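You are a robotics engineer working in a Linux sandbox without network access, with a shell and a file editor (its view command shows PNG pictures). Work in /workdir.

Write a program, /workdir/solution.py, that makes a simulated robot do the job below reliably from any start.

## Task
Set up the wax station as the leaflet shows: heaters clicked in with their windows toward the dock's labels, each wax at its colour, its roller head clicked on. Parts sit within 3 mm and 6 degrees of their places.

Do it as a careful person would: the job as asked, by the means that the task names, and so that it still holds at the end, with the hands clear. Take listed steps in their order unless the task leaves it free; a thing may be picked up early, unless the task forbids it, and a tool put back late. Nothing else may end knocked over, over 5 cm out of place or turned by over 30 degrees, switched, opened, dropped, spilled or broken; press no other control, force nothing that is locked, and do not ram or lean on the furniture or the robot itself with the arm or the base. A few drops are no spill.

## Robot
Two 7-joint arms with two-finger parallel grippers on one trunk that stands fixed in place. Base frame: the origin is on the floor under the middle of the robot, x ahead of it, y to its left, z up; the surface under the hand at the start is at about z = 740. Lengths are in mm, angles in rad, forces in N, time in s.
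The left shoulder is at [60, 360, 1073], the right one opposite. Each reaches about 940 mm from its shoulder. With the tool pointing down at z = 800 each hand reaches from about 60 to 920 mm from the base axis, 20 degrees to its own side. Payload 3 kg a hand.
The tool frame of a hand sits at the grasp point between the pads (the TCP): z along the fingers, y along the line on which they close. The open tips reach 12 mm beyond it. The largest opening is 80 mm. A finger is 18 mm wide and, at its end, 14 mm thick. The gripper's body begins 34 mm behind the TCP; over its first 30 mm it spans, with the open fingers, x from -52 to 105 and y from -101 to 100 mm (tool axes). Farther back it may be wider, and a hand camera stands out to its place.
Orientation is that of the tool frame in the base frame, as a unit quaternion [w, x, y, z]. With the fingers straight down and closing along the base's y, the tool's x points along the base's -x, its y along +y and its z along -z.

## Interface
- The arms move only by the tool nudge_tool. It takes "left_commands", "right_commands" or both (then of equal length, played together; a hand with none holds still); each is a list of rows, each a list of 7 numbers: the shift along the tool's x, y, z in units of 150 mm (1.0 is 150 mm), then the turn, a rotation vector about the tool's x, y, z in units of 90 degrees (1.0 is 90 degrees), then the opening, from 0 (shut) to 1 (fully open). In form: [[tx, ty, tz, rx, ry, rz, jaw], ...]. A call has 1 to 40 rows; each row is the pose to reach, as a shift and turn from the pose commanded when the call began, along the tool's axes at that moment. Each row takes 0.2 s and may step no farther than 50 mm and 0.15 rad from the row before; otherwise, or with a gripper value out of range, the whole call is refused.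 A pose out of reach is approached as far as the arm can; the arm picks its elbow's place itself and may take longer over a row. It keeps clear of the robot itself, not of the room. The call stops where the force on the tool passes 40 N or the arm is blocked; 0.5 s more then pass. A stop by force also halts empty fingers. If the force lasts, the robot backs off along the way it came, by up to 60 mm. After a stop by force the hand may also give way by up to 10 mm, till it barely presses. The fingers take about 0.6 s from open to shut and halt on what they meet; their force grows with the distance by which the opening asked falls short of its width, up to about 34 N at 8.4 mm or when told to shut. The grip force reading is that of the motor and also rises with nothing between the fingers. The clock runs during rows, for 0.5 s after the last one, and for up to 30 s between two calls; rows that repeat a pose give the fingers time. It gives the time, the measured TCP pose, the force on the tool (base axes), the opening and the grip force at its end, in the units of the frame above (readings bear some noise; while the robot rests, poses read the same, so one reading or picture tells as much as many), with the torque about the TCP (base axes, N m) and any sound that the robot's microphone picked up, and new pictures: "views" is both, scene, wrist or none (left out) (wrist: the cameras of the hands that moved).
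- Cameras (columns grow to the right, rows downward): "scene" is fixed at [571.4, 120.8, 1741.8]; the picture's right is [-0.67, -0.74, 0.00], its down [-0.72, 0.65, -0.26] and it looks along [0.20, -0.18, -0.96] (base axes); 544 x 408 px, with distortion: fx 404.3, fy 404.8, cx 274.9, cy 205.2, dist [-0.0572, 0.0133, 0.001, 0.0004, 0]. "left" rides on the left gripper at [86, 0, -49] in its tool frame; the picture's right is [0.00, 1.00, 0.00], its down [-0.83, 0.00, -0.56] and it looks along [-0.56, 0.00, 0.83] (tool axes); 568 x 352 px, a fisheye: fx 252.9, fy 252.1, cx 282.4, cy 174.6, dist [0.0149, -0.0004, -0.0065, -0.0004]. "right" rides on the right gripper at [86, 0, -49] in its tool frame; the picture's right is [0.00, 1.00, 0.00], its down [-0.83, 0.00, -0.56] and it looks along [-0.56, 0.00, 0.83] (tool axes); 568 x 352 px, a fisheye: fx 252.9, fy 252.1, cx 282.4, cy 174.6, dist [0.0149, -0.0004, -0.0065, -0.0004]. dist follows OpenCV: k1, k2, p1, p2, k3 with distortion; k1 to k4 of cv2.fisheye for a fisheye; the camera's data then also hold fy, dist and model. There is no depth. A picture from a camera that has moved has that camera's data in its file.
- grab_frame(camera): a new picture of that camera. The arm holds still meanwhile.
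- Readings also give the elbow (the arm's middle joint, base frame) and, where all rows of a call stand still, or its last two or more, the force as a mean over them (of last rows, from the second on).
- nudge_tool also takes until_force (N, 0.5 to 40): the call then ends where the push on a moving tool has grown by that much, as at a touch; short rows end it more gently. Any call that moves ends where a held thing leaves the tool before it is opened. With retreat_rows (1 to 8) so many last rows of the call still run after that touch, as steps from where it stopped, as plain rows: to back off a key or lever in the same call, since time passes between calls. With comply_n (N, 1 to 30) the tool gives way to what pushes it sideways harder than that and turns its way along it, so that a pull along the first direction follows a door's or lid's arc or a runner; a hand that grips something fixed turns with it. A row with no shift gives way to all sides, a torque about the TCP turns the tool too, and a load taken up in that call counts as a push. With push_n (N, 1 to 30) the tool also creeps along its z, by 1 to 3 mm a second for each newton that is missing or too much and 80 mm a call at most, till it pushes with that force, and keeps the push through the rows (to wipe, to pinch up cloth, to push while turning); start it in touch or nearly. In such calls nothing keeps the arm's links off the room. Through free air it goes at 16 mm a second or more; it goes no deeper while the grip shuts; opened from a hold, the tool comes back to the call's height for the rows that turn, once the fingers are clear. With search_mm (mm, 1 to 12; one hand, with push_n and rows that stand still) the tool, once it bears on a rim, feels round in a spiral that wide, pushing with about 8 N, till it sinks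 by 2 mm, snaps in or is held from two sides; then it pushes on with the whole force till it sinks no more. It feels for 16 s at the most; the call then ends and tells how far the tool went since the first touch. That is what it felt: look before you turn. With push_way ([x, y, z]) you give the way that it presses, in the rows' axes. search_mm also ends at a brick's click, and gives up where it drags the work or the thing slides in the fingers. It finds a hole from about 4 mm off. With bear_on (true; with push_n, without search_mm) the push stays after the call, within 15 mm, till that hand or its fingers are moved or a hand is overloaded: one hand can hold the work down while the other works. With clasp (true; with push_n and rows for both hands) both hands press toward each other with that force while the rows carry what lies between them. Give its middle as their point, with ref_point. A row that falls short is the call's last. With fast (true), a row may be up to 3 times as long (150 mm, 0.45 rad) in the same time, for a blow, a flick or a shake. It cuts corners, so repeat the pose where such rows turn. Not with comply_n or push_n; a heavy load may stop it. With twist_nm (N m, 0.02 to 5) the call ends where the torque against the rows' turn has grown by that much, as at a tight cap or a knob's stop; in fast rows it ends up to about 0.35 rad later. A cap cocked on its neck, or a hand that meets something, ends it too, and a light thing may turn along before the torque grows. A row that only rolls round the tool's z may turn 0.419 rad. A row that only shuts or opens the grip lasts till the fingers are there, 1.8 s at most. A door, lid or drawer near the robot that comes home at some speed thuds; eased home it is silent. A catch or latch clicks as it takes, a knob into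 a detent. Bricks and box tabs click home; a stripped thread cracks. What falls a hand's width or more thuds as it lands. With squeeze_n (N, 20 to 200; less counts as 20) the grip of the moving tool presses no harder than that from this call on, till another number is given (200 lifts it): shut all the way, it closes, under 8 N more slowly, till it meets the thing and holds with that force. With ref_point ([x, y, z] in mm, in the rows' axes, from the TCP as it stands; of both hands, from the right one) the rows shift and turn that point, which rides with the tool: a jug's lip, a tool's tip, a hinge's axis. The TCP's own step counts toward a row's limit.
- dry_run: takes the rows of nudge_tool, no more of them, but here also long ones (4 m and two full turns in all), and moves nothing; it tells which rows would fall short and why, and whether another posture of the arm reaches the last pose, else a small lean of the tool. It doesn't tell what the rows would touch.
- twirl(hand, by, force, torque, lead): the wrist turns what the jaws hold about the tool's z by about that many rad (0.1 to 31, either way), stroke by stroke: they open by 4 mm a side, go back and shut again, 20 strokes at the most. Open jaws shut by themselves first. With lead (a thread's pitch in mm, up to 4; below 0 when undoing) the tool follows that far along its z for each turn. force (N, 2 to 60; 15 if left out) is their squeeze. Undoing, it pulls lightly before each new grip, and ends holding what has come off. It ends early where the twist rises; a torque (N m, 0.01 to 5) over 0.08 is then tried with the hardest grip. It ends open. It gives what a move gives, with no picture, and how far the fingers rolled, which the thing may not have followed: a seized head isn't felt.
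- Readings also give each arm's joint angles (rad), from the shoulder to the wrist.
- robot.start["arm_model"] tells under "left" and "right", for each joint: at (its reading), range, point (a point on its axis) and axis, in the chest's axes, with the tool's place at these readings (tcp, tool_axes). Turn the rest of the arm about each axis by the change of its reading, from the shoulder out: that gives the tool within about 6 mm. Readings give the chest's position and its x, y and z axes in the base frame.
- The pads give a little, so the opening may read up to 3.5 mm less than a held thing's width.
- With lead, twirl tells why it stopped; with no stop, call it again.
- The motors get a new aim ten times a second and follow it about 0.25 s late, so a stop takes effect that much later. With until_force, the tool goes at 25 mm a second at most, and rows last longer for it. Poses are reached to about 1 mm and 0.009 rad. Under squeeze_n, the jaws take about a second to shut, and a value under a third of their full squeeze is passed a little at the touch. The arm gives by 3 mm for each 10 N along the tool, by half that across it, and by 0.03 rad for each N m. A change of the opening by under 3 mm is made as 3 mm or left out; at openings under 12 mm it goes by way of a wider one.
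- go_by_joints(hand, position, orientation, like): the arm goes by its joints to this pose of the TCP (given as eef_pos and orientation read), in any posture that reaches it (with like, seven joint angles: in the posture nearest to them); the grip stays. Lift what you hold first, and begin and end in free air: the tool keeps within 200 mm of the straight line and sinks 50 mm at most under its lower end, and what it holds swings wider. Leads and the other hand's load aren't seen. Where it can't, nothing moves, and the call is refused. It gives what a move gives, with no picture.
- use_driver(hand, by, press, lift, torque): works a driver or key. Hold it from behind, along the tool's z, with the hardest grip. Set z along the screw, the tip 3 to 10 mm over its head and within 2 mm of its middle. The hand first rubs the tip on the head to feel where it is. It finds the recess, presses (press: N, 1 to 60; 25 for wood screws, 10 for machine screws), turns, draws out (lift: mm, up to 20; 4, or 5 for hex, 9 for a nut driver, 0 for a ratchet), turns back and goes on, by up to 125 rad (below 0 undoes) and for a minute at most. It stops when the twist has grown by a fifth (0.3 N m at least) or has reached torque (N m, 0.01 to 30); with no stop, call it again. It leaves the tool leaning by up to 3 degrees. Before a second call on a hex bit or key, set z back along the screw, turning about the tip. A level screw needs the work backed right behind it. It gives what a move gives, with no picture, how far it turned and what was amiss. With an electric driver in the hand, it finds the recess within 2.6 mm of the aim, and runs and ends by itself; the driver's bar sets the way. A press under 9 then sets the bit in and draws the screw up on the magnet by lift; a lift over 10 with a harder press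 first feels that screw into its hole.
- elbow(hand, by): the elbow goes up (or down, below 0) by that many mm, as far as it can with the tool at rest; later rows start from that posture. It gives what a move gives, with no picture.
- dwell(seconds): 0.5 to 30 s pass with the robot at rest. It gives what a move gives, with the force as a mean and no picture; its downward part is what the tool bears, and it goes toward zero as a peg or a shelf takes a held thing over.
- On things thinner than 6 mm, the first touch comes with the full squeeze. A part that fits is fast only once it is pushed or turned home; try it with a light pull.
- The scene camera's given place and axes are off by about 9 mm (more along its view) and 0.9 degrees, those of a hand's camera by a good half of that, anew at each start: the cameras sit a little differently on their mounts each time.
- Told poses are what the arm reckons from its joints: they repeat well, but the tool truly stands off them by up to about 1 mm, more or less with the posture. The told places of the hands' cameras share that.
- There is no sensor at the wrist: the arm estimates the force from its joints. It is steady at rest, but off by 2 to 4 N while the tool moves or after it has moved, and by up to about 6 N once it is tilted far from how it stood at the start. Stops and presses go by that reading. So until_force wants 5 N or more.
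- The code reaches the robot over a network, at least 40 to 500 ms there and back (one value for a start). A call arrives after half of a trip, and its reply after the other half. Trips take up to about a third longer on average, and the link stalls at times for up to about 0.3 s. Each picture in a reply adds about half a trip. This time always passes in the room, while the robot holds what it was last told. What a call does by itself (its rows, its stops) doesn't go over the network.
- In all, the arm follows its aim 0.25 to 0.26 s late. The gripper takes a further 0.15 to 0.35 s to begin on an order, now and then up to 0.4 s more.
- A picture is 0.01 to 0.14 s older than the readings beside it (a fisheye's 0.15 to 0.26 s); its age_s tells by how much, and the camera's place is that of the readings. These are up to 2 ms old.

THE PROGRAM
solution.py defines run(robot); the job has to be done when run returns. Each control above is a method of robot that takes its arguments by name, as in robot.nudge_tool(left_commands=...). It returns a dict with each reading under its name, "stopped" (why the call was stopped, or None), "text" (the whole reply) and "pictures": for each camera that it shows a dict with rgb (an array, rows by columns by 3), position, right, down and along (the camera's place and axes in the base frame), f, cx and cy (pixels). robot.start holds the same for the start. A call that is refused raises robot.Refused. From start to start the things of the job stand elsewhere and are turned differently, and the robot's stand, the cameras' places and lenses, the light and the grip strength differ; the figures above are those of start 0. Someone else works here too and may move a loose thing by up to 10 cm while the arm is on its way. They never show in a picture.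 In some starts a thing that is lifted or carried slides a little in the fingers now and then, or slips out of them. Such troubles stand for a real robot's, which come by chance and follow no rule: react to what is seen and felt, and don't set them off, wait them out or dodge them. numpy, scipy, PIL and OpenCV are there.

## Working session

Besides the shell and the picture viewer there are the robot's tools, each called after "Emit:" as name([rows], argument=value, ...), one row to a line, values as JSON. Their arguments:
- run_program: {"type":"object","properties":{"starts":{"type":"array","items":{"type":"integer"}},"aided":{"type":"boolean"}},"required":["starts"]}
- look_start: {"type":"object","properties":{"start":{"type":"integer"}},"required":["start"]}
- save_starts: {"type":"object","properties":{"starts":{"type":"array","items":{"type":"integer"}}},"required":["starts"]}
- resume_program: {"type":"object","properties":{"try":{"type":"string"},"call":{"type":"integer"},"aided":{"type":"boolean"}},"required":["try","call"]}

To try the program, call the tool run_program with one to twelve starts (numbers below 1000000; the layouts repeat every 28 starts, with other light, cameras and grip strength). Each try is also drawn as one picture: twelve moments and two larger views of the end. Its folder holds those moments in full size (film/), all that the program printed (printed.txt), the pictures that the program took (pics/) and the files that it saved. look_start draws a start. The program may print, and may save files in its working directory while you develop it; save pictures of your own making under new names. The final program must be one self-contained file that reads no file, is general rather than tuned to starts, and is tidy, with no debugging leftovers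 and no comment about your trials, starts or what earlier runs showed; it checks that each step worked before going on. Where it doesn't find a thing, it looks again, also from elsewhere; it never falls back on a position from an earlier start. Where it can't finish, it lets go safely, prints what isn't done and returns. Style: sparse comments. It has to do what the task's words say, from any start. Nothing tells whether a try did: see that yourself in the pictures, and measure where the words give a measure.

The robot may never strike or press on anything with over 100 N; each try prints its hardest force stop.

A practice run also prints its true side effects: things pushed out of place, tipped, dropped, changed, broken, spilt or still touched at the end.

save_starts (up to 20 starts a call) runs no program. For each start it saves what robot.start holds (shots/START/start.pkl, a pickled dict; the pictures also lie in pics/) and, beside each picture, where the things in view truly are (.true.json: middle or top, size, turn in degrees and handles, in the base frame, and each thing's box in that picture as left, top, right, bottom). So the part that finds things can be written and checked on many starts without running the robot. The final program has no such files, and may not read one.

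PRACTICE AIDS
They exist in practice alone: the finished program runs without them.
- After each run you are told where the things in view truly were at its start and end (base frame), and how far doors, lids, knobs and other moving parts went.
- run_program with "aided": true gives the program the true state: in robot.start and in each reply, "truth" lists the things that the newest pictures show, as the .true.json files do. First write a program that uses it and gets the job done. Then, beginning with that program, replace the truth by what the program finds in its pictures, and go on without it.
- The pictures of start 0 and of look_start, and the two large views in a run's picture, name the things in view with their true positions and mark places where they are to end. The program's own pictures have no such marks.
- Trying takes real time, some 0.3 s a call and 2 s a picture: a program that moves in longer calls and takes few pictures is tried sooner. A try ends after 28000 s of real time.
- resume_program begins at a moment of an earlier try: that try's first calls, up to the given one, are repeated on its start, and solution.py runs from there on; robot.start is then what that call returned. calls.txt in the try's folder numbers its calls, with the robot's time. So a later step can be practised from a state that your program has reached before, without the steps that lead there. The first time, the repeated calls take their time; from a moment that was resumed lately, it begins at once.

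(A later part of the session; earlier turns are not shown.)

Emit:
run_program(starts=[381,382,383,384,386,387,389,391,395,403])

```text
start 381: the program ran to its end; ended at 996 s after 463 calls; force stops 0; side effects: none; picture: runs/027_start381/film.png
truly, at the start (base frame, mm): wax heater dock middle [855.0, 19.0, 766.0], turned -89.0 degrees; honey wax cartridge middle [769.0, -232.0, 806.0], turned -95.0 degrees; clear roller cover middle [733.0, 128.0, 772.0], turned -85.0 degrees; rose wax cartridge middle [859.0, -242.0, 806.0], turned -85.0 degrees; clear roller cover middle [722.0, 32.0, 772.0], turned -162.0 degrees; aloe wax cartridge middle [690.0, -292.0, 806.0], turned 177.0 degrees; clear roller cover middle [732.0, -51.0, 772.0], turned 180.0 degrees; after wax oil bottle middle [673.0, -143.0, 804.0], turned -89.0 degrees; roll-on heater middle [671.0, 272.0, 798.0], turned -81.0 degrees; yellow roller head middle [654.0, 56.0, 762.0], turned -84.0 degrees; roll-on heater middle [761.0, 261.0, 798.0], turned -94.0 degrees; pink roller head middle [656.0, -34.0, 762.0], turned -97.0 degrees; roll-on heater middle [851.0, 274.0, 798.0], turned -86.0 degrees; green roller head middle [653.0, 146.0, 762.0], turned -89.0 degrees; wax station board middle [770.0, 18.0, 744.0], turned -89.0 degrees; scrap tray middle [885.0, -375.0, 752.0], turned -90.0 degrees
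truly, at the end (base frame, mm): wax heater dock middle [855.0, 20.0, 766.0], turned -89.0 degrees; honey wax cartridge middle [858.0, 124.0, 832.0], turned -89.0 degrees; clear roller cover middle [858.0, 125.0, 890.0], turned -89.0 degrees; rose wax cartridge middle [860.0, 49.0, 832.0], turned -89.0 degrees; clear roller cover middle [860.0, 50.0, 890.0], turned 91.0 degrees; aloe wax cartridge middle [861.0, -25.0, 833.0], turned -89.0 degrees; clear roller cover middle [862.0, -25.0, 890.0], turned -89.0 degrees; after wax oil bottle middle [861.0, -95.0, 822.0], turned 91.0 degrees; roll-on heater middle [861.0, -25.0, 816.0], turned -89.0 degrees; yellow roller head middle [858.0, 124.0, 896.0], turned -89.0 degrees; roll-on heater middle [858.0, 125.0, 816.0], turned -89.0 degrees; pink roller head middle [860.0, 49.0, 896.0], turned -90.0 degrees; roll-on heater middle [860.0, 50.0, 816.0], turned -89.0 degrees; green roller head middle [862.0, -25.0, 896.0], turned -90.0 degrees; scrap tray middle [885.0, -375.0, 752.0], turned -90.0 degrees

start 382: the program ran to its end; ended at 827 s after 472 calls; force stops 0; side effects: none; picture: runs/027_start382/film.png
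truly, at the start (base frame, mm): wax heater dock middle [850.0, 32.0, 766.0], turned -89.0 degrees; honey wax cartridge middle [731.0, -235.0, 806.0], turned 109.0 degrees; clear roller cover middle [727.0, 139.0, 772.0], turned -85.0 degrees; rose wax cartridge middle [857.0, -230.0, 806.0], turned -85.0 degrees; clear roller cover middle [730.0, 39.0, 772.0], turned -92.0 degrees; aloe wax cartridge middle [789.0, -269.0, 806.0], turned -103.0 degrees; clear roller cover middle [733.0, -61.0, 772.0], turned -82.0 degrees; after wax oil bottle middle [669.0, -133.0, 804.0], turned -89.0 degrees; roll-on heater middle [664.0, 282.0, 798.0], turned -81.0 degrees; yellow roller head middle [649.0, 67.0, 762.0], turned -84.0 degrees; roll-on heater middle [754.0, 273.0, 798.0], turned -94.0 degrees; pink roller head middle [652.0, -23.0, 762.0], turned -97.0 degrees; roll-on heater middle [844.0, 287.0, 798.0], turned -86.0 degrees; green roller head middle [647.0, 157.0, 762.0], turned -89.0 degrees; scrap tray middle [885.0, -375.0, 752.0], turned -90.0 degrees; wax station board middle [765.0, 30.0, 744.0], turned -89.0 degrees
truly, at the end (base frame, mm): wax heater dock middle [850.0, 32.0, 766.0], turned -89.0 degrees; honey wax cartridge middle [852.0, 137.0, 832.0], turned 92.0 degrees; clear roller cover middle [854.0, 62.0, 890.0], turned -89.0 degrees; rose wax cartridge middle [854.0, 62.0, 832.0], turned -89.0 degrees; clear roller cover middle [852.0, 137.0, 890.0], turned -88.0 degrees; aloe wax cartridge middle [856.0, -13.0, 832.0], turned -89.0 degrees; clear roller cover middle [857.0, -13.0, 890.0], turned -88.0 degrees; after wax oil bottle middle [858.0, -83.0, 822.0], turned 92.0 degrees; roll-on heater middle [856.0, -13.0, 816.0], turned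 -89.0 degrees; yellow roller head middle [852.0, 137.0, 896.0], turned -88.0 degrees; roll-on heater middle [853.0, 137.0, 816.0], turned -88.0 degrees; pink roller head middle [854.0, 62.0, 896.0], turned -88.0 degrees; roll-on heater middle [855.0, 62.0, 816.0], turned -89.0 degrees; green roller head middle [857.0, -12.0, 896.0], turned -88.0 degrees; scrap tray middle [885.0, -375.0, 752.0], turned -90.0 degrees

start 383: the program ran to its end; ended at 1410 s after 874 calls; force stops 1, the hardest at 40 N; side effects: none; picture: runs/027_start383/film.png
truly, at the start (base frame, mm): wax heater dock middle [855.0, 20.0, 766.0], turned -90.0 degrees; honey wax cartridge middle [737.0, -238.0, 806.0], turned -110.0 degrees; clear roller cover middle [735.0, 130.0, 772.0], turned -86.0 degrees; rose wax cartridge middle [855.0, -242.0, 806.0], turned -86.0 degrees; clear roller cover middle [735.0, 30.0, 772.0], turned -93.0 degrees; aloe wax cartridge middle [675.0, -230.0, 806.0], turned -81.0 degrees; clear roller cover middle [735.0, -70.0, 772.0], turned -83.0 degrees; after wax oil bottle middle [670.0, -140.0, 804.0], turned -90.0 degrees; roll-on heater middle [675.0, 275.0, 798.0], turned -82.0 degrees; yellow roller head middle [655.0, 60.0, 762.0], turned -85.0 degrees; roll-on heater middle [765.0, 263.0, 798.0], turned -95.0 degrees; pink roller head middle [655.0, -30.0, 762.0], turned -98.0 degrees; roll-on heater middle [855.0, 275.0, 798.0], turned -87.0 degrees; green roller head middle [655.0, 150.0, 762.0], turned -90.0 degrees; wax station board middle [770.0, 20.0, 744.0], turned -90.0 degrees
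truly, at the end (base frame, mm): wax heater dock middle [855.0, 20.0, 766.0], turned -90.0 degrees; honey wax cartridge middle [860.0, 125.0, 832.0], turned -90.0 degrees; clear roller cover middle [861.0, 49.0, 890.0], turned -90.0 degrees; rose wax cartridge middle [860.0, 50.0, 832.0], turned -90.0 degrees; clear roller cover middle [861.0, 126.0, 890.0], turned -90.0 degrees; aloe wax cartridge middle [860.0, -26.0, 832.0], turned -89.0 degrees; clear roller cover middle [827.0, -619.0, 764.0], turned -59.0 degrees; after wax oil bottle middle [860.0, -94.0, 822.0], turned -84.0 degrees; roll-on heater middle [860.0, -25.0, 816.0], turned -89.0 degrees; yellow roller head middle [860.0, 125.0, 896.0], turned -91.0 degrees; roll-on heater middle [860.0, 125.0, 816.0], turned -90.0 degrees; pink roller head middle [861.0, 49.0, 896.0], turned -90.0 degrees; roll-on heater middle [860.0, 50.0, 816.0], turned -90.0 degrees; green roller head middle [860.0, -26.0, 896.0], turned -90.0 degrees; scrap tray middle [885.0, -375.0, 752.0], turned -90.0 degrees
Not done: the cover at the green label isn't in place.

start 384: the program ran to its end; ended at 844 s after 467 calls; force stops 0; side effects: none; picture: runs/027_start384/film.png
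truly, at the start (base frame, mm): wax heater dock middle [855.0, 20.0, 766.0], turned -90.0 degrees; honey wax cartridge middle [766.0, -300.0, 806.0], turned -164.0 degrees; clear roller cover middle [735.0, 130.0, 772.0], turned -86.0 degrees; rose wax cartridge middle [855.0, -242.0, 806.0], turned -86.0 degrees; clear roller cover middle [765.0, 25.0, 772.0], turned -70.0 degrees; aloe wax cartridge middle [771.0, -247.0, 806.0], turned -17.0 degrees; clear roller cover middle [735.0, -70.0, 772.0], turned -83.0 degrees; after wax oil bottle middle [670.0, -140.0, 804.0], turned -90.0 degrees; roll-on heater middle [675.0, 275.0, 798.0], turned -82.0 degrees; yellow roller head middle [655.0, 60.0, 762.0], turned -85.0 degrees; roll-on heater middle [765.0, 263.0, 798.0], turned -95.0 degrees; pink roller head middle [655.0, -30.0, 762.0], turned -98.0 degrees; roll-on heater middle [855.0, 275.0, 798.0], turned -87.0 degrees; green roller head middle [655.0, 150.0, 762.0], turned -90.0 degrees; wax station board middle [770.0, 20.0, 744.0], turned -90.0 degrees; scrap tray middle [885.0, -375.0, 752.0], turned -90.0 degrees
truly, at the end (base frame, mm): wax heater dock middle [855.0, 20.0, 766.0], turned -90.0 degrees; honey wax cartridge middle [860.0, 125.0, 832.0], turned 90.0 degrees; clear roller cover middle [860.0, 125.0, 890.0], turned -90.0 degrees; rose wax cartridge middle [860.0, 50.0, 832.0], turned -91.0 degrees; clear roller cover middle [860.0, 50.0, 890.0], turned -91.0 degrees; aloe wax cartridge middle [860.0, -25.0, 832.0], turned -91.0 degrees; clear roller cover middle [860.0, -24.0, 890.0], turned -91.0 degrees; after wax oil bottle middle [860.0, -94.0, 822.0], turned -89.0 degrees; roll-on heater middle [860.0, -25.0, 816.0], turned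 -90.0 degrees; yellow roller head middle [860.0, 125.0, 896.0], turned -90.0 degrees; roll-on heater middle [860.0, 125.0, 816.0], turned -90.0 degrees; pink roller head middle [860.0, 50.0, 896.0], turned -91.0 degrees; roll-on heater middle [860.0, 50.0, 816.0], turned -90.0 degrees; green roller head middle [860.0, -25.0, 896.0], turned -91.0 degrees; scrap tray middle [885.0, -375.0, 752.0], turned -90.0 degrees

start 386: the program ran to its end; ended at 868 s after 441 calls; force stops 0; side effects: none; picture: runs/027_start386/film.png
truly, at the start (base frame, mm): wax heater dock middle [849.0, -18.0, 766.0], turned -89.0 degrees; honey wax cartridge middle [769.0, -338.0, 806.0], turned 51.0 degrees; clear roller cover middle [728.0, 90.0, 772.0], turned -85.0 degrees; rose wax cartridge middle [853.0, -280.0, 806.0], turned -85.0 degrees; clear roller cover middle [723.0, -1.0, 772.0], turned 156.0 degrees; aloe wax cartridge middle [703.0, -343.0, 806.0], turned 118.0 degrees; clear roller cover middle [757.0, -120.0, 772.0], turned -88.0 degrees; after wax oil bottle middle [667.0, -181.0, 804.0], turned -89.0 degrees; roll-on heater middle [666.0, 234.0, 798.0], turned -81.0 degrees; yellow roller head middle [649.0, 19.0, 762.0], turned -84.0 degrees; roll-on heater middle [756.0, 224.0, 798.0], turned -94.0 degrees; pink roller head middle [650.0, -71.0, 762.0], turned -97.0 degrees; roll-on heater middle [846.0, 237.0, 798.0], turned -86.0 degrees; green roller head middle [648.0, 109.0, 762.0], turned -89.0 degrees; wax station board middle [764.0, -19.0, 744.0], turned -89.0 degrees
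truly, at the end (base frame, mm): wax heater dock middle [849.0, -18.0, 766.0], turned -89.0 degrees; honey wax cartridge middle [853.0, 87.0, 832.0], turned -90.0 degrees; clear roller cover middle [853.0, 88.0, 890.0], turned -90.0 degrees; rose wax cartridge middle [854.0, 12.0, 832.0], turned -89.0 degrees; clear roller cover middle [854.0, 13.0, 890.0], turned 91.0 degrees; aloe wax cartridge middle [855.0, -63.0, 832.0], turned -89.0 degrees; clear roller cover middle [854.0, -62.0, 890.0], turned -88.0 degrees; after wax oil bottle middle [856.0, -132.0, 822.0], turned 90.0 degrees; roll-on heater middle [855.0, -63.0, 816.0], turned -89.0 degrees; yellow roller head middle [853.0, 87.0, 896.0], turned -89.0 degrees; roll-on heater middle [853.0, 87.0, 816.0], turned -89.0 degrees; pink roller head middle [854.0, 12.0, 896.0], turned -89.0 degrees; roll-on heater middle [854.0, 12.0, 816.0], turned -88.0 degrees; green roller head middle [855.0, -63.0, 896.0], turned -88.0 degrees; scrap tray middle [885.0, -425.0, 752.0], turned -90.0 degrees

start 387: the program ran to its end; ended at 808 s after 476 calls; force stops 0; side effects: none; picture: runs/027_start387/film.png
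truly, at the start (base frame, mm): wax heater dock middle [855.0, 20.0, 766.0], turned -90.0 degrees; honey wax cartridge middle [731.0, -275.0, 806.0], turned 75.0 degrees; clear roller cover middle [735.0, 130.0, 772.0], turned -86.0 degrees; rose wax cartridge middle [855.0, -242.0, 806.0], turned -86.0 degrees; clear roller cover middle [734.0, 4.0, 772.0], turned -160.0 degrees; aloe wax cartridge middle [675.0, -230.0, 806.0], turned -81.0 degrees; clear roller cover middle [735.0, -70.0, 772.0], turned -83.0 degrees; after wax oil bottle middle [670.0, -140.0, 804.0], turned -90.0 degrees; roll-on heater middle [675.0, 275.0, 798.0], turned -82.0 degrees; yellow roller head middle [655.0, 60.0, 762.0], turned -85.0 degrees; roll-on heater middle [765.0, 263.0, 798.0], turned -95.0 degrees; pink roller head middle [655.0, -30.0, 762.0], turned -98.0 degrees; roll-on heater middle [855.0, 275.0, 798.0], turned -87.0 degrees; green roller head middle [655.0, 150.0, 762.0], turned -90.0 degrees; wax station board middle [770.0, 20.0, 744.0], turned -90.0 degrees
truly, at the end (base frame, mm): wax heater dock middle [855.0, 20.0, 766.0], turned -90.0 degrees; honey wax cartridge middle [860.0, 125.0, 832.0], turned 90.0 degrees; clear roller cover middle [860.0, 126.0, 890.0], turned -90.0 degrees; rose wax cartridge middle [860.0, 50.0, 832.0], turned -90.0 degrees; clear roller cover middle [860.0, 50.0, 890.0], turned -90.0 degrees; aloe wax cartridge middle [860.0, -25.0, 832.0], turned -89.0 degrees; clear roller cover middle [859.0, -25.0, 890.0], turned 91.0 degrees; after wax oil bottle middle [860.0, -95.0, 822.0], turned -90.0 degrees; roll-on heater middle [860.0, -25.0, 816.0], turned -89.0 degrees; yellow roller head middle [860.0, 125.0, 896.0], turned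 -90.0 degrees; roll-on heater middle [860.0, 125.0, 816.0], turned -90.0 degrees; pink roller head middle [860.0, 50.0, 896.0], turned -90.0 degrees; roll-on heater middle [860.0, 50.0, 816.0], turned -90.0 degrees; green roller head middle [860.0, -25.0, 896.0], turned -89.0 degrees; scrap tray middle [885.0, -375.0, 752.0], turned -90.0 degrees

start 389: the program ran to its end; ended at 973 s after 536 calls; force stops 0; side effects: none; picture: runs/027_start389/film.png
truly, at the start (base frame, mm): wax heater dock middle [855.0, 20.0, 766.0], turned -90.0 degrees; honey wax cartridge middle [670.0, -300.0, 806.0], turned 82.0 degrees; clear roller cover middle [735.0, 130.0, 772.0], turned -86.0 degrees; rose wax cartridge middle [855.0, -242.0, 806.0], turned -86.0 degrees; clear roller cover middle [759.0, 50.0, 772.0], turned 146.0 degrees; aloe wax cartridge middle [749.0, -256.0, 806.0], turned 136.0 degrees; clear roller cover middle [735.0, -70.0, 772.0], turned -83.0 degrees; after wax oil bottle middle [670.0, -140.0, 804.0], turned -90.0 degrees; roll-on heater middle [675.0, 275.0, 798.0], turned -82.0 degrees; yellow roller head middle [655.0, 60.0, 762.0], turned -85.0 degrees; roll-on heater middle [765.0, 263.0, 798.0], turned -95.0 degrees; pink roller head middle [655.0, -30.0, 762.0], turned -98.0 degrees; roll-on heater middle [855.0, 275.0, 798.0], turned -87.0 degrees; green roller head middle [655.0, 150.0, 762.0], turned -90.0 degrees; wax station board middle [770.0, 20.0, 744.0], turned -90.0 degrees
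truly, at the end (base frame, mm): wax heater dock middle [855.0, 20.0, 766.0], turned -90.0 degrees; honey wax cartridge middle [861.0, 125.0, 832.0], turned 90.0 degrees; clear roller cover middle [861.0, 125.0, 890.0], turned -90.0 degrees; rose wax cartridge middle [860.0, 50.0, 832.0], turned -90.0 degrees; clear roller cover middle [861.0, 50.0, 890.0], turned 90.0 degrees; aloe wax cartridge middle [860.0, -25.0, 832.0], turned -91.0 degrees; clear roller cover middle [860.0, -25.0, 890.0], turned -90.0 degrees; after wax oil bottle middle [860.0, -95.0, 822.0], turned -90.0 degrees; roll-on heater middle [860.0, -25.0, 816.0], turned -90.0 degrees; yellow roller head middle [861.0, 125.0, 896.0], turned -90.0 degrees; roll-on heater middle [860.0, 125.0, 816.0], turned -90.0 degrees; pink roller head middle [860.0, 50.0, 896.0], turned -90.0 degrees; roll-on heater middle [860.0, 50.0, 816.0], turned -90.0 degrees; green roller head middle [860.0, -25.0, 896.0], turned -90.0 degrees; scrap tray middle [885.0, -375.0, 752.0], turned -90.0 degrees
Not done: the wax at the yellow label isn't pressed home.
Not done: the wax at the pink label isn't pressed home.

start 391: the program ran to its end; ended at 1864 s after 972 calls; force stops 0; side effects: none; picture: runs/027_start391/film.png
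truly, at the start (base frame, mm): wax heater dock middle [855.0, 20.0, 766.0], turned -90.0 degrees; honey wax cartridge middle [765.0, -295.0, 806.0], turned -15.0 degrees; clear roller cover middle [735.0, 130.0, 772.0], turned -86.0 degrees; rose wax cartridge middle [855.0, -242.0, 806.0], turned -86.0 degrees; clear roller cover middle [719.0, -2.0, 772.0], turned 168.0 degrees; aloe wax cartridge middle [698.0, -245.0, 806.0], turned 112.0 degrees; clear roller cover middle [735.0, -70.0, 772.0], turned -83.0 degrees; after wax oil bottle middle [670.0, -140.0, 804.0], turned -90.0 degrees; roll-on heater middle [675.0, 275.0, 798.0], turned -82.0 degrees; yellow roller head middle [655.0, 60.0, 762.0], turned -85.0 degrees; roll-on heater middle [765.0, 263.0, 798.0], turned -95.0 degrees; pink roller head middle [655.0, -30.0, 762.0], turned -98.0 degrees; roll-on heater middle [855.0, 275.0, 798.0], turned -87.0 degrees; green roller head middle [655.0, 150.0, 762.0], turned -90.0 degrees; wax station board middle [770.0, 20.0, 744.0], turned -90.0 degrees
truly, at the end (base frame, mm): wax heater dock middle [855.0, 20.0, 766.0], turned -90.0 degrees; honey wax cartridge middle [861.0, 125.0, 832.0], turned 90.0 degrees; clear roller cover middle [861.0, 125.0, 890.0], turned 90.0 degrees; rose wax cartridge middle [860.0, 51.0, 832.0], turned 90.0 degrees; clear roller cover middle [859.0, 50.0, 890.0], turned 90.0 degrees; aloe wax cartridge middle [860.0, -25.0, 832.0], turned 91.0 degrees; clear roller cover middle [860.0, -24.0, 890.0], turned -89.0 degrees; after wax oil bottle middle [860.0, -95.0, 822.0], turned 92.0 degrees; roll-on heater middle [860.0, -25.0, 816.0], turned -90.0 degrees; yellow roller head middle [861.0, 125.0, 896.0], turned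 -90.0 degrees; roll-on heater middle [860.0, 125.0, 816.0], turned -89.0 degrees; pink roller head middle [860.0, 51.0, 896.0], turned -90.0 degrees; roll-on heater middle [860.0, 50.0, 816.0], turned -90.0 degrees; green roller head middle [860.0, -25.0, 896.0], turned -89.0 degrees; scrap tray middle [885.0, -375.0, 752.0], turned -90.0 degrees

start 395: the program ran to its end; ended at 1869 s after 973 calls; force stops 1, the hardest at 62 N; side effects: wx honey on the floor; wx cover2 on the floor; picture: runs/027_start395/film.png
truly, at the start (base frame, mm): wax heater dock middle [853.0, 18.0, 766.0], turned -92.0 degrees; honey wax cartridge middle [775.0, -288.0, 806.0], turned -102.0 degrees; clear roller cover middle [736.0, 131.0, 772.0], turned -88.0 degrees; rose wax cartridge middle [846.0, -244.0, 806.0], turned -88.0 degrees; clear roller cover middle [756.0, 57.0, 772.0], turned 118.0 degrees; aloe wax cartridge middle [616.0, -368.0, 752.0], turned -29.0 degrees; clear roller cover middle [739.0, -41.0, 772.0], turned -179.0 degrees; after wax oil bottle middle [664.0, -137.0, 804.0], turned -92.0 degrees; roll-on heater middle [680.0, 277.0, 798.0], turned -84.0 degrees; yellow roller head middle [654.0, 63.0, 762.0], turned -87.0 degrees; roll-on heater middle [770.0, 263.0, 798.0], turned -97.0 degrees; pink roller head middle [652.0, -27.0, 762.0], turned -100.0 degrees; roll-on heater middle [860.0, 272.0, 798.0], turned -89.0 degrees; green roller head middle [657.0, 153.0, 762.0], turned -92.0 degrees; wax station board middle [768.0, 20.0, 744.0], turned -92.0 degrees
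truly, at the end (base frame, mm): wax heater dock middle [853.0, 18.0, 766.0], turned -92.0 degrees; honey wax cartridge middle [424.0, -283.0, 12.0], turned 89.0 degrees; clear roller cover middle [856.0, -28.0, 890.0], turned -92.0 degrees; rose wax cartridge middle [859.0, 48.0, 832.0], turned -92.0 degrees; clear roller cover middle [858.0, 48.0, 890.0], turned 87.0 degrees; aloe wax cartridge middle [857.0, -28.0, 832.0], turned 88.0 degrees; clear roller cover middle [498.0, 161.0, 15.0], turned 174.0 degrees; after wax oil bottle middle [854.0, -97.0, 822.0], turned -91.0 degrees; roll-on heater middle [857.0, -28.0, 816.0], turned -92.0 degrees; yellow roller head middle [654.0, 63.0, 762.0], turned -87.0 degrees; roll-on heater middle [861.0, 122.0, 816.0], turned -91.0 degrees; pink roller head middle [859.0, 48.0, 896.0], turned -92.0 degrees; roll-on heater middle [859.0, 47.0, 816.0], turned -92.0 degrees; green roller head middle [857.0, -28.0, 896.0], turned -91.0 degrees; scrap tray middle [885.0, -375.0, 752.0], turned -90.0 degrees
Not done: the wax at the yellow label isn't in place.
Not done: the head at the yellow label isn't in place.
Not done: the cover at the yellow label isn't in place.

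start 403: the program ran to its end; ended at 738 s after 431 calls; force stops 0; side effects: none; picture: runs/027_start403/film.png
truly, at the start (base frame, mm): wax heater dock middle [848.0, -45.0, 766.0], turned -89.0 degrees; honey wax cartridge middle [726.0, -410.0, 798.0], turned -36.0 degrees; clear roller cover middle [727.0, 63.0, 772.0], turned -85.0 degrees; rose wax cartridge middle [851.0, -307.0, 806.0], turned -85.0 degrees; clear roller cover middle [728.0, -52.0, 772.0], turned 148.0 degrees; aloe wax cartridge middle [657.0, -458.0, 765.0], turned 93.0 degrees; clear roller cover middle [729.0, -137.0, 772.0], turned -82.0 degrees; after wax oil bottle middle [665.0, -207.0, 804.0], turned -89.0 degrees; roll-on heater middle [665.0, 208.0, 798.0], turned -81.0 degrees; yellow roller head middle [647.0, -7.0, 762.0], turned -84.0 degrees; roll-on heater middle [755.0, 197.0, 798.0], turned -94.0 degrees; pink roller head middle [648.0, -97.0, 762.0], turned -97.0 degrees; roll-on heater middle [845.0, 210.0, 798.0], turned -86.0 degrees; green roller head middle [646.0, 83.0, 762.0], turned -89.0 degrees; wax station board middle [763.0, -46.0, 744.0], turned -89.0 degrees
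truly, at the end (base frame, mm): wax heater dock middle [848.0, -45.0, 766.0], turned -89.0 degrees; honey wax cartridge middle [852.0, 60.0, 832.0], turned 91.0 degrees; clear roller cover middle [852.0, 60.0, 890.0], turned -89.0 degrees; rose wax cartridge middle [852.0, -15.0, 832.0], turned -90.0 degrees; clear roller cover middle [852.0, -14.0, 890.0], turned 90.0 degrees; aloe wax cartridge middle [853.0, -91.0, 832.0], turned -89.0 degrees; clear roller cover middle [853.0, -91.0, 890.0], turned -89.0 degrees; after wax oil bottle middle [855.0, -160.0, 822.0], turned 90.0 degrees; roll-on heater middle [853.0, -90.0, 816.0], turned -90.0 degrees; yellow roller head middle [852.0, 60.0, 896.0], turned -90.0 degrees; roll-on heater middle [852.0, 60.0, 816.0], turned -89.0 degrees; pink roller head middle [852.0, -15.0, 896.0], turned -89.0 degrees; roll-on heater middle [853.0, -15.0, 816.0], turned -90.0 degrees; green roller head middle [853.0, -91.0, 896.0], turned -89.0 degrees; scrap tray middle [885.0, -475.0, 752.0], turned -90.0 degrees
```

```bash
cd /workdir; for s in 383 391 395; do echo "--- $s"; dev/ev 027_start$s 130 | cut -c1-130 | head -50; done
```

```text
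--- 383
===== cover green
!! things aren't where they were
search cover 0.01 at [671 -159 772] yaw 96 tilt 152
search cover 0.08 at [601 -242 760] yaw 90 tilt 178
search cover 0.01 at [669 -157 786] yaw 93 tilt 148
!! no way was found 
search cover 0.00 at [676 -165 770] yaw 105 tilt 148
search cover 0.00 none
search cover 0.01 at [674 -158 787] yaw 100 tilt 152
!! no way was found 
search cover 0.00 at [671 -163 769] yaw 84 tilt 145
search cover 0.08 at [671 -149 800] yaw -77 tilt 159
!! no way was found 
search cover 0.04 at [671 -156 785] yaw 96 tilt 152
search cover 0.09 at [675 -150 803] yaw 108 tilt 163
search cover 0.01 at [672 -158 791] yaw 89 tilt 152
!! no way was found 
===== bottle blue
!! the oil bottle slipped out at [795 -95 812]
search oil bottle 0.47 at [767 -103 804] yaw -90 tilt 0
plan oil bottle right c6 az 15 t 40^ L564 -> az 15 t 40^ L650 h110 SEAT
search oil bottle 0.51 at [769 -103 804] yaw -90 tilt 0
===== cover green
!! no way was found 
search cover 0.02 at [837 -95 795] yaw -65 tilt 151
search cover 0.11 at [859 -67 885] yaw 80 tilt 22
!! no way was found 
search cover 0.05 at [647 -446 856] yaw 19 tilt 4
search cover 0.08 at [860 -75 873] yaw 178 tilt 12
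!! no way was found 
search cover 0.00 at [848 -83 824] yaw -20 tilt 144
search cover 0.02 at [838 -104 805] yaw -9 tilt 148
!! no way was found 
===== cover green
!! no way was found 
search cover 0.03 at [845 -89 806] yaw -17 tilt 147
search cover 0.00 at [838 -104 784] yaw -46 tilt 126
!! no way was found 
search cover 0.10 at [668 -536 823] yaw 154 tilt 30
search cover 0.05 at [846 80 893] yaw 94 tilt 15
search cover 0.12 at [849 -87 800] yaw -24 tilt 162
!! no way was found 
--- 391
===== wax pink
search rose wax 0.59 at [758 55 806] yaw 90 tilt 0
plan rose wax left c0 az 0 t 40^ L583 -> az 0 t 40^ L672 h90 SEAT
!! the rose wax slipped out at [779 52 834]
search rose wax 0.62 at [765 -22 775] yaw -137 tilt 90
plan oil bottle left c1 az 0 t 45^ L616 -> az 0 t 45^ L685 h76 to [640 -260 748] up skew 0
plan aloe wax right c0 az-158 t 5^ L580 -> az 100 t 5^ L542 h89 to [685 -335 740] up skew 0
plan oil bottle right c1 az -60 t 5v L495 -> az -60 t 5v L487 h111 to [640 -440 740] up skew 0
NOTE shove rose wax right [803 -88 802] [775 -40 802] [0 0 -0]
!! no way was found 
search rose wax 0.49 at [762 -17 775] yaw 6 tilt 91
plan aloe wax right c0 az 10 t 5v L521 -> az -70 t 5v L533 h89 to [685 -350 740] up skew 0
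plan aloe wax right c0 az 20 t 5v L522 -> az 40 t 5v L525 h89 to [685 -350 740] up skew 0
plan aloe wax right c0 az 40 t 5v L525 -> az 40 t 5v L525 h89 to [685 -350 740] up skew 0
===== wax green
!! the aloe wax slipped out at [735 -117 828]
search aloe wax 0.69 at [766 -217 760] yaw 34 tilt 91
plan aloe wax right c7 az 125 t 26^ L695 -> az -40 t 65v L515 h84 to [700 -185 748] up skew 0
plan aloe wax right c0 az -40 t 40^ L522 -> az 0 t 40^ L682 h90 SEAT
===== head yellow
!! things aren't where they were
search yellow head 0.75 at [698 72 762] yaw 102 tilt 0
plan yellow head left c3 az 102 t 5^ L631 -> az 150 t 5^ L579 h20 to [700 310 748] up skew 0
plan yellow head left c0 az 60 t 40^ L533 -> az 0 t 40^ L640 h18 SEAT
!! the yellow head slipped out at [776 188 819]
search yellow head 0.71 at [705 180 760] yaw 119 tilt 107
plan cover left c3 az-176 t 5^ L647 -> az 0 t 5^ L679 h41 to [640 -155 748] up skew 0
search cover 0.63 at [649 -125 772] yaw 111 tilt 0
plan yellow head left c12 az-164 t 2v L594 -> az 90 t 15^ L570 h9 to [700 296 759] lying skew 0
!! things aren't where they were
search rose wax 0.56 at [759 -17 774] yaw 24 tilt 90
plan yellow head left c12 az 23 t 6^ L573 -> az 90 t 25^ L579 h7 to [700 296 759] lying skew 0
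plan yellow head left c3 az -90 t 55^ L591 -> az 60 t 35v L476 h18 to [640 310 748] up skew 0
plan yellow head left c0 az 60 t 40^ L478 -> az 0 t 40^ L640 h18 SEAT
===== cover green
search cover 0.55 at [698 21 763] yaw 147 tilt 89
plan cover right c2 az 12 t 40^ L561 -> az 0 t 40^ L677 h47 SEAT
===== wax pink
NOTE shove rose wax left [759 62 799] [759 7 799] [0 0 -0]
!! no way was found 
search rose wax 0.65 at [759 -60 773] yaw 71 tilt 90
plan rose wax right c12 az 90 t 45^ L635 -> az 70 t 45v L573 h111 to [745 -65 748] up skew 0
plan rose wax left c0 az -20 t 40^ L622 -> az 0 t 40^ L671 h90 SEAT
--- 395
===== wax yellow
!! the honey wax slipped out at [643 -223 874]
search honey wax 0.00 none
!! no way was found 
===== wax green
search aloe wax 0.67 at [613 -366 752] yaw -28 tilt 91
plan aloe wax right c5 az 59 t 26v L439 -> az -62 t 65^ L440 h84 to [625 -376 739] up skew 0
plan aloe wax right c0 az -62 t 40^ L437 -> az -2 t 40^ L678 h90 SEAT
===== cover pink
!! things aren't where they were
search cover 0.03 at [550 -456 763] yaw 87 tilt 0
search cover 0.14 at [663 -155 771] yaw 87 tilt 0
search cover 0.03 at [550 -458 763] yaw 91 tilt 0
plan cover left c4 az -88 t 5v L624 -> az -52 t 5v L553 h41 to [687 192 747] up skew 0
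plan cover left c0 az 38 t 40^ L514 -> az -2 t 40^ L664 h47 SEAT
!! the cover slipped out at [726 145 825]
search cover 0.71 at [711 165 771] yaw 121 tilt 0
plan cover left c0 az 31 t 35^ L539 -> az -2 t 35^ L672 h47 SEAT
!! the cover slipped out at [729 143 824]
search cover 0.45 at [752 181 759] yaw -60 tilt 88
plan cover left c0 az 29 t 40^ L618 -> az -2 t 40^ L664 h47 SEAT
===== wax yellow
!! no way was found 
===== wax yellow
!! no way was found 
```

```bash
cd /workdir; f(){ sed 's/ q \[[^]]*\]//' | cut -c1-${1:-200}; }; echo 383; grep -n "===== cover pink" runs/027_start383/fine.txt | head -1; awk '/===== cover yellow/{p=1} p' runs/027_start383/fine.txt | grep -v "^    [lr] \|shot\|CHECK" | head -42 | f 150; echo; echo 395; awk '/===== wax yellow/{p=1} p' runs/027_start395/fine.txt | head -22 | f 200
```

```text
383
484:===== cover pink
===== cover yellow
plan cover left c1.6 az  -3 t 40^ L582 -> az   1 t 40^ L637 h47 SEAT
  before grip cover 0.72 shown 1.00 moved [ 1.1 -0.7  0. ] at [736.   30.  772.2] yaw -93 tilt 0
  before grip cover 0.83 shown 1.00 moved [-0.9 -0.2  0. ] at [735.1  29.7 772.2] yaw -93 tilt 0
      doubt oil bottle 0.28 0.13
  in hand cover 0.79 0.79 change [ 0.4 -0.3  0.4] [ 0.  -0.1  0.1] at [812.6 124.7 942.3] yaw -89 tilt 0
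  seat seen 0.69 [1.1 2.2 0. ] [-0.  -0.  -1.1]
  lowered: left 0.7 
  released: left 0.7 False 
  in seat cover 0.0 0.81 0.50 [ 0.1 -0.4  1.4]
===== cover pink
plan cover left c0.4 az   4 t 40^ L545 -> az  -0 t 40^ L665 h47 SEAT
  before grip cover 0.68 shown 1.00 moved [ 0.5 -0.8  0. ] at [735.  129.6 772.2] yaw -86 tilt 0
  before grip cover 0.85 shown 1.00 moved [-0.3  0.2  0. ] at [734.7 129.8 772.2] yaw -87 tilt 0
  in hand cover 0.78 0.80 change [ 0.4 -0.5  0.7] [-0.  -0.   0.1] at [814.4  49.8 941.7] yaw -90 tilt 0
  seat seen 0.63 [0.4 1.  0. ] [-0.  -0.   0.5]
  lowered: left 0.7 
  released: left 0.7 False 
  in seat cover 0.0 0.86 0.50 [-0.6 -0.1  0.2]
===== cover green
plan cover right c0.6 az   7 t  5v L635 -> az   0 t  5v L636 h41 to [685.   25.5 748.2] up skew 0
  before grip cover 0.78 shown 1.00 moved [1.1 0.4 0. ] at [736.4 -68.2 772.2] yaw 98 tilt 0
  before grip cover 0.73 shown 1.00 moved [-0.5 -1.   0. ] at [735.9 -69.2 772.2] yaw 97 tilt 0
  in hand cover 0.22 0.65 SLID change [ 0.5 -6.9 -1.1] [-6.9 -0.4  0. ] at [690.   26.4 792.5] yaw 90 tilt 7
plan cover right c0.0 az   0 t 40^ L571 -> az   0 t 40^ L677 h47 SEAT
  before grip cover 0.02 shown 1.00 moved [2.8 0.7 0. ] at [687.8  26.2 772.2] yaw -89 tilt 0
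SETBACK things aren't where they were
search cover 0.01 at [ 671.3 -159.8  772.2] yaw 96 tilt 152
search cover 0.08 at [ 601.9 -242.7  760.7] yaw 90 tilt 178
search cover 0.01 at [ 669.  -157.8  786.5] yaw 93 tilt 148
SETBACK outside a move no way was found to bring a cover to its seat
search cover 0.00 at [ 676.8 -165.9  770.3] yaw 105 tilt 148
search cover 0.00 none
search cover 0.01 at [ 674.4 -158.5  787.9] yaw 100 tilt 152
SETBACK outside a move no way was found to bring a cover to its seat
search cover 0.00 at [ 671.8 -163.8  769.6] yaw 84 tilt 145
search cover 0.08 at [ 671.3 -149.7  800.5] yaw -77 tilt 159
search cover 0.00 none
SETBACK outside a move no way was found to bring a cover to its seat
search cover 0.04 at [ 671.5 -156.2  785.6] yaw 96 tilt 152
search cover 0.09 at [ 675.3 -150.1  803.4] yaw 108 tilt 163
search cover 0.01 at [ 672.6 -158.7  791.4] yaw 89 tilt 152

395
===== wax yellow
  CHECKPOINT 137
plan honey wax right c1.1 az -12 t 15^ L581 -> az  -2 t 15^ L443 h89 to [ 629.  -256.2  747.4] up skew 0
    l 16 {} jaw 42 -> [ 620.2  459.5 1048.9] off [ 0.2 -0.5 -1.1] 0.4 F [ 0.2 -0.5 -0.9] op 41.5 287.9  
    r 8 {} jaw 61 -> [ 770.1 -289.2  924.8] off [-0.6 -0.7 -0.6] 0.1 F [-1.8  0.  -0.9] op 61.0 292.2  
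    [shot 30 call 141]
  before grip honey wax 0.84 shown 1.00 moved [0.9 0.9 0. ] at [ 773.9 -288.1  805.4] yaw -102 tilt 0
    r 2 {'until_force': 12} jaw 61 -> [ 772.3 -286.4  890.7] off [0.7 1.2 0.3] 0.1 F [-2.1  1.1 -0.4] op 61.0 295.8  
    [shot 31 call 143]
  before grip honey wax 0.89 shown 1.00 moved [-0.1 -0.3  0. ] at [ 773.7 -288.4  805.4] yaw -102 tilt 0
    r 1 {} jaw 61 -> [ 771.4 -287.9  890.2] off [-0.1  0.  -0.2] 0.1 F [-0.4  0.5  0.1] op 61.0 297.6  
    r 11 {'until_force': 8} jaw 61 -> [ 771.3 -288.4  836.4] off [-0.2 -0.5  0.3] 0.1 F [ 0.1  0.6 -0.4] op 61.0 300.6  
    r 3 {'squeeze_n': 200} jaw 0 -> [ 771.1 -288.5  836. ] off [-0.2 -0.1 -0.4] 0.4 F [0.2 1.2 0. ] op 49.4 302.9  
    r 4 {} jaw 0 -> [ 771.3 -289.1  861.4] off [ 0.2 -0.6  0.4] 0.1 F [ 0.1  0.5 -2.8] op 49.4 304.6  
    r 8 {} jaw 0 -> [ 626.1 -256.   884.8] off [-0.5  0.1 -0.1] 0.3 F [-0.2 -0.3 -0.3] op 49.4 307.0  
    r 2 {'until_force': 12} jaw 0 -> [ 626.7 -256.   856.8] off [ 0.1  0.1 -0.3] 0.4 F [ 0.8  1.6 -0.9] op 49.4 308.9  
    [shot 32 call 150]
  in hand honey wax 0.94 0.96 change [-0.7  0.6 -0.4] [0.  0.3 0.1] at [ 628.7 -255.3  825.9] yaw -92 tilt 0
    r 1 {} jaw 0 -> [ 626.  -256.1  857.5] off [-0.1  0.2  0. ] 0.2 F [-0.8  1.8 -2.1] op 49.4 310.6  
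    r 6 {'until_force': 6} jaw 0 -> [ 626.1 -256.2  836.2] off [0.  0.1 7.7] 0.2 F [-0.4  0.3  0.1] op 49.4 312.7 stopped in row 6 (right hand): the force on the tool changed by as much as was asked; 
    r 3 {} jaw 61 -> [ 626.2 -256.3  836.2] off [ 0.1 -0.1  0. ] 0.5 F [ 0.1 -0.8 -1. ] op 61.4 314.5  
    r 2 {} jaw 61 -> [ 626.3 -256.   866.6] off [0.1 0.3 0.4] 0.0 F [ 0.1  0.7 -0.9] op 61.4 315.8  
```

View /workdir/runs/027_start395/film.png

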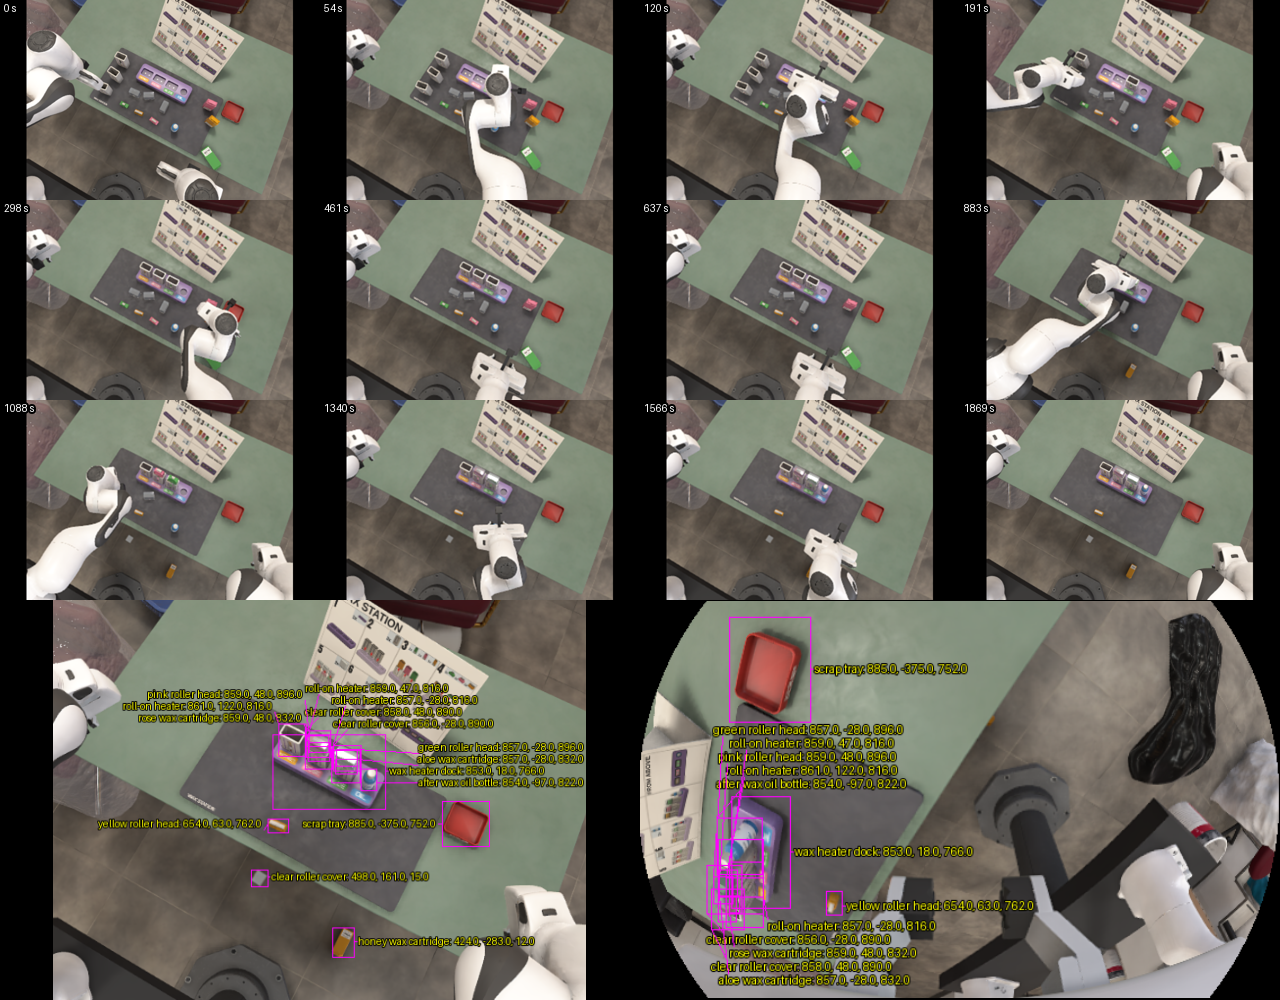

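```bash
cd /workdir; f(){ sed 's/ q \[[^]]*\]//' | sed "s/'push_way[^]]*\]//" | cut -c1-${1:-200}; }; awk '/===== wax yellow/{p=1} p' runs/027_start395/fine.txt | sed -n 23,42p | f 170; echo ....; grep -n "over\|passed" runs/027_start395/fine.txt | f 260 | head -5; echo; awk '/===== cover pink/{p=1} p' runs/027_start395/fine.txt | head -48 | f 175
```

```text
  CHECKPOINT 155
plan honey wax left c0.0 az  -2 t 40^ L679 -> az  -2 t 40^ L646 h90 SEAT
    r 13 {} jaw 61 -> [ 620.  -459.  1050.3] off [0.  1.  0.3] 0.5 F [ 0.4  1.4 -0.1] op 61.4 321.3  
    l 20 {} jaw 61 -> [ 630.  -254.5  925.2] off [ 1.   1.7 -0.2] 0.3 F [-0.1 -2.2  0.3] op 61.7 327.4  
    [shot 33 call 159]
  before grip honey wax 0.71 shown 1.00 moved [-0.1  0.8  0. ] at [ 628.9 -255.3  805.4] yaw -92 tilt 0
    l 2 {'until_force': 12} jaw 61 -> [ 628.  -256.3  890.3] off [-0.9 -1.  -0.1] 0.3 F [-0.7 -2.9  0.1] op 61.7 331.1  
    [shot 34 call 161]
  before grip honey wax 0.86 shown 1.00 moved [0.6 0.3 0. ] at [ 629.5 -255.   805.4] yaw -92 tilt 0
    l 1 {} jaw 61 -> [ 628.4 -255.1  890.8] off [-1.1 -0.1  0.4] 0.6 F [-0.8 -1.6  1.2] op 61.7 332.7  
    l 11 {'until_force': 8} jaw 61 -> [ 629.5 -255.7  837.1] off [ 0.  -0.7 -0.3] 0.4 F [-1.6 -1.6  0.5] op 61.7 335.8  
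    l 3 {'squeeze_n': 200} jaw 0 -> [ 629.9 -254.9  837.3] off [0.4 0.8 0.2] 0.2 F [-1.6 -1.2  0.9] op 49.4 337.6  
    l 4 {} jaw 0 -> [ 630.3 -254.7  861.9] off [ 0.4  0.2 -0.4] 0.1 F [-1.2 -0.8 -1.2] op 49.4 339.3  
    l 23 {} jaw 0 -> [ 643.8 -223.4  964.6] off [-151.6 -347.7  -15.8] 0.5 F [-0.7 -0.6  1.6] op 0.0 341.4 stopped in row 7 (left hand): the held thing left the tool; the
SETBACK the honey wax slipped out at [ 643.2 -223.8  874.6]
SETBACK the honey wax slipped out
    l 3 {} jaw 12 -> [ 643.7 -223.5  964.7] off [-0.1 -0.1  0.1] 0.1 F [-0.1 -1.   1.5] op 12.0 343.0  thud
    l 3 {} jaw 12 -> [ 643.9 -223.2 1004.3] off [ 0.2  0.3 -0.4] 0.1 F [-1.8 -0.9  1. ] op 12.0 344.4  
  CHECKPOINT 169
    l 19 {} jaw 12 -> [ 619.5  458.5 1051.5] off [-0.5 -1.5  1.5] 0.3 F [ 0.4  0.6 -0.6] op 12.0 351.1  
....
68:search cover 0.69 at [738.4 -41.1 771.4] yaw 0 tilt 0
70:search cover 0.67 at [755.4  57.8 771.4] yaw 118 tilt 0
72:search cover 0.66 at [735.7 130.9 771.4] yaw 92 tilt 0
633:===== cover yellow
634:===== cover pink

===== cover pink
  CHECKPOINT 479
plan cover right c1.2 az   0 t  5v L650 -> az  68 t  5v L567 h41 to [635.7 -31.3 747.4] up skew 0
    r 21 {} jaw 43 -> [761.2 -38.4 959.2] off [0.3 0.4 0.4] 0.3 F [1.1 1.  0.9] op 42.7 953.1  
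    r 5 {} jaw 43 -> [737.7 -40.5 958.6] off [ 0.1  0.6 -0.2] 0.3 F [0.6 2.  0.4] op 42.7 955.0  
    [shot 130 call 483]
  before grip cover 0.59 shown 1.00 moved [-0.3 -1.6  0. ] at [738.1 -42.6 771.4] yaw 0 tilt 0
    r 6 {'until_force': 12} jaw 43 -> [736.7 -42.9 822.6] off [-0.6 -0.3  0.2] 0.4 F [0.1 0.8 0.7] op 42.7 961.9  
    [shot 131 call 485]
  before grip cover 0.66 shown 1.00 moved [-0.6  0.6  0. ] at [737.5 -42.  771.4] yaw 1 tilt 0
      doubt oil bottle -0.29 0.40
    r 1 {} jaw 43 -> [736.1 -41.8 822.5] off [-0.6  0.2  0.1] 0.2 F [-0.4  1.2  0.1] op 42.7 963.5  
    r 7 {'until_force': 8} jaw 43 -> [737.1 -41.9 787.8] off [ 0.4  0.1 -0.6] 0.7 F [ 0.1  0.6 -1. ] op 42.7 965.7  
    r 3 {'squeeze_n': 20} jaw 0 -> [736.6 -42.1 789. ] off [-0.5 -0.2  1.2] 0.3 F [-1.5  0.3  2.3] op 31.0 967.3 stopped in row 1 (right hand): the force on the tool passed it
    r 4 {} jaw 0 -> [736.1 -41.8 813.8] off [-0.5  0.3 -0.2] 0.1 F [ 1.4 -0.1 -1.2] op 31.2 969.0  
    r 13 {} jaw 0 -> [635.  -31.6 822.2] off [-0.4  0.4 -0.2] 0.1 F [ 1.6 -0.2 -0.1] op 31.0 972.6  
    r 1 {'until_force': 12} jaw 0 -> [636.  -31.8 809.5] off [0.6 0.2 0.1] 0.1 F [ 0.9  1.3 -0.3] op 31.0 973.9  
    [shot 132 call 492]
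  in hand cover 0.70 0.71 change [3.4 0.  0.5] [-0.1 -0.  -0. ] at [637.1 -28.5 793.3] yaw 68 tilt 0
    r 1 {} jaw 0 -> [634.4 -35.8 808.8] off [ 0.2 -0.6 -0.1] 0.1 F [-0.1  2.  -0.3] op 31.0 975.7  
    r 6 {'until_force': 6} jaw 0 -> [634.5 -34.9 789.9] off [ 0.3  0.3 10. ] 0.1 F [0.6 0.7 1.3] op 31.0 977.7 stopped in row 6 (right hand): the force on the tool changed by 
    r 3 {} jaw 43 -> [634.4 -34.7 789.9] off [-0.1  0.2  0. ] 0.0 F [0.2 1.5 0.8] op 43.0 979.3  
    r 2 {} jaw 43 -> [634.  -35.7 819. ] off [-0.4 -1.  -0.9] 0.0 F [-0.3  0.3 -1.1] op 43.0 980.8  
  CHECKPOINT 497
plan cover left c0.7 az -22 t 35^ L531 -> az  -2 t 35^ L672 h47 SEAT
    r 16 {} jaw 43 -> [ 619.9 -459.9 1050.4] off [-0.1  0.1  0.4] 0.5 F [ 0.8  1.3 -0.9] op 43.0 986.2  
    l 14 {} jaw 68 -> [635.2 -32.4 948.5] off [-0.5 -1.1  0.2] 0.4 F [-0.2 -0.7  0.3] op 67.7 990.8  
    [shot 133 call 501]
  before grip cover 0.00 shown 1.00 moved [0. 0. 0.] at [635.7 -31.3 771.4] yaw -112 tilt 0
      doubt oil bottle 0.28 0.22
SETBACK things aren't where they were
    l 3 {} jaw 68 -> [634.7 -30.6 947.9] off [-0.5  1.8 -0.6] 0.4 F [ 0.1 -1.2  1. ] op 67.7 993.6  
    l 3 {} jaw 68 -> [635.2 -30.3 988.2] off [0.5 0.3 0.3] 0.0 F [-2.4 -2.7 -0.4] op 67.7 995.1  
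  CHECKPOINT 504
    l 14 {} jaw 68 -> [ 619.   459.7 1048.6] off [-1.  -0.3 -1.4] 0.6 F [ 1.1 -1.8  0.2] op 67.7 1000.1  
    r 14 {} jaw 43 -> [595.7  50.2 994.9] off [ 3.4  0.2 -2.5] 0.8 F [-1.6 -0.5 -0.9] op 43.0 1003.7  
    [shot 134 call 507]
    r 6 {} jaw 43 -> [ 588.7 -110.2  997. ] off [ 0.9 -0.3 -0.4] 0.4 F [-2.1  0.9 -1.7] op 43.0 1006.4  
    [shot 135 call 509]
    r 4 {} jaw 43 -> [640.3 -31.8 967.9] off [ 0.2 -0.4  0.5] 0.2 F [-2.1  1.   0.1] op 43.0 1009.3  
    [shot 136 call 511]
    r 4 {} jaw 43 -> [540.  -28.5 966.8] off [-0.1  0.1 -0.6] 0.5 F [-2.9 -0.4 -0.4] op 43.0 1012.2  
    [shot 137 call 513]
  confirm oil bottle 0.53 at [ 662.4 -137.7  803.4] yaw -92 tilt 0
  confirm yellow roller head 0.66 at [653.3  63.5 761.3] yaw 94 tilt 0
search cover 0.03 at [ 550.3 -456.3  763.4] yaw 87 tilt 0
    r 13 {} jaw 43 -> [ 621.8 -459.8 1048.2] off [ 1.8  0.2 -1.8] 0.4 F [ 0.1  2.2 -1.2] op 43.0 1019.4  
    l 11 {} jaw 68 -> [ 661.2  371.7 1017.6] off [-0.2 -0.6  0.2] 0.7 F [-0.5 -1.5  1.7] op 67.7 1022.5  
```

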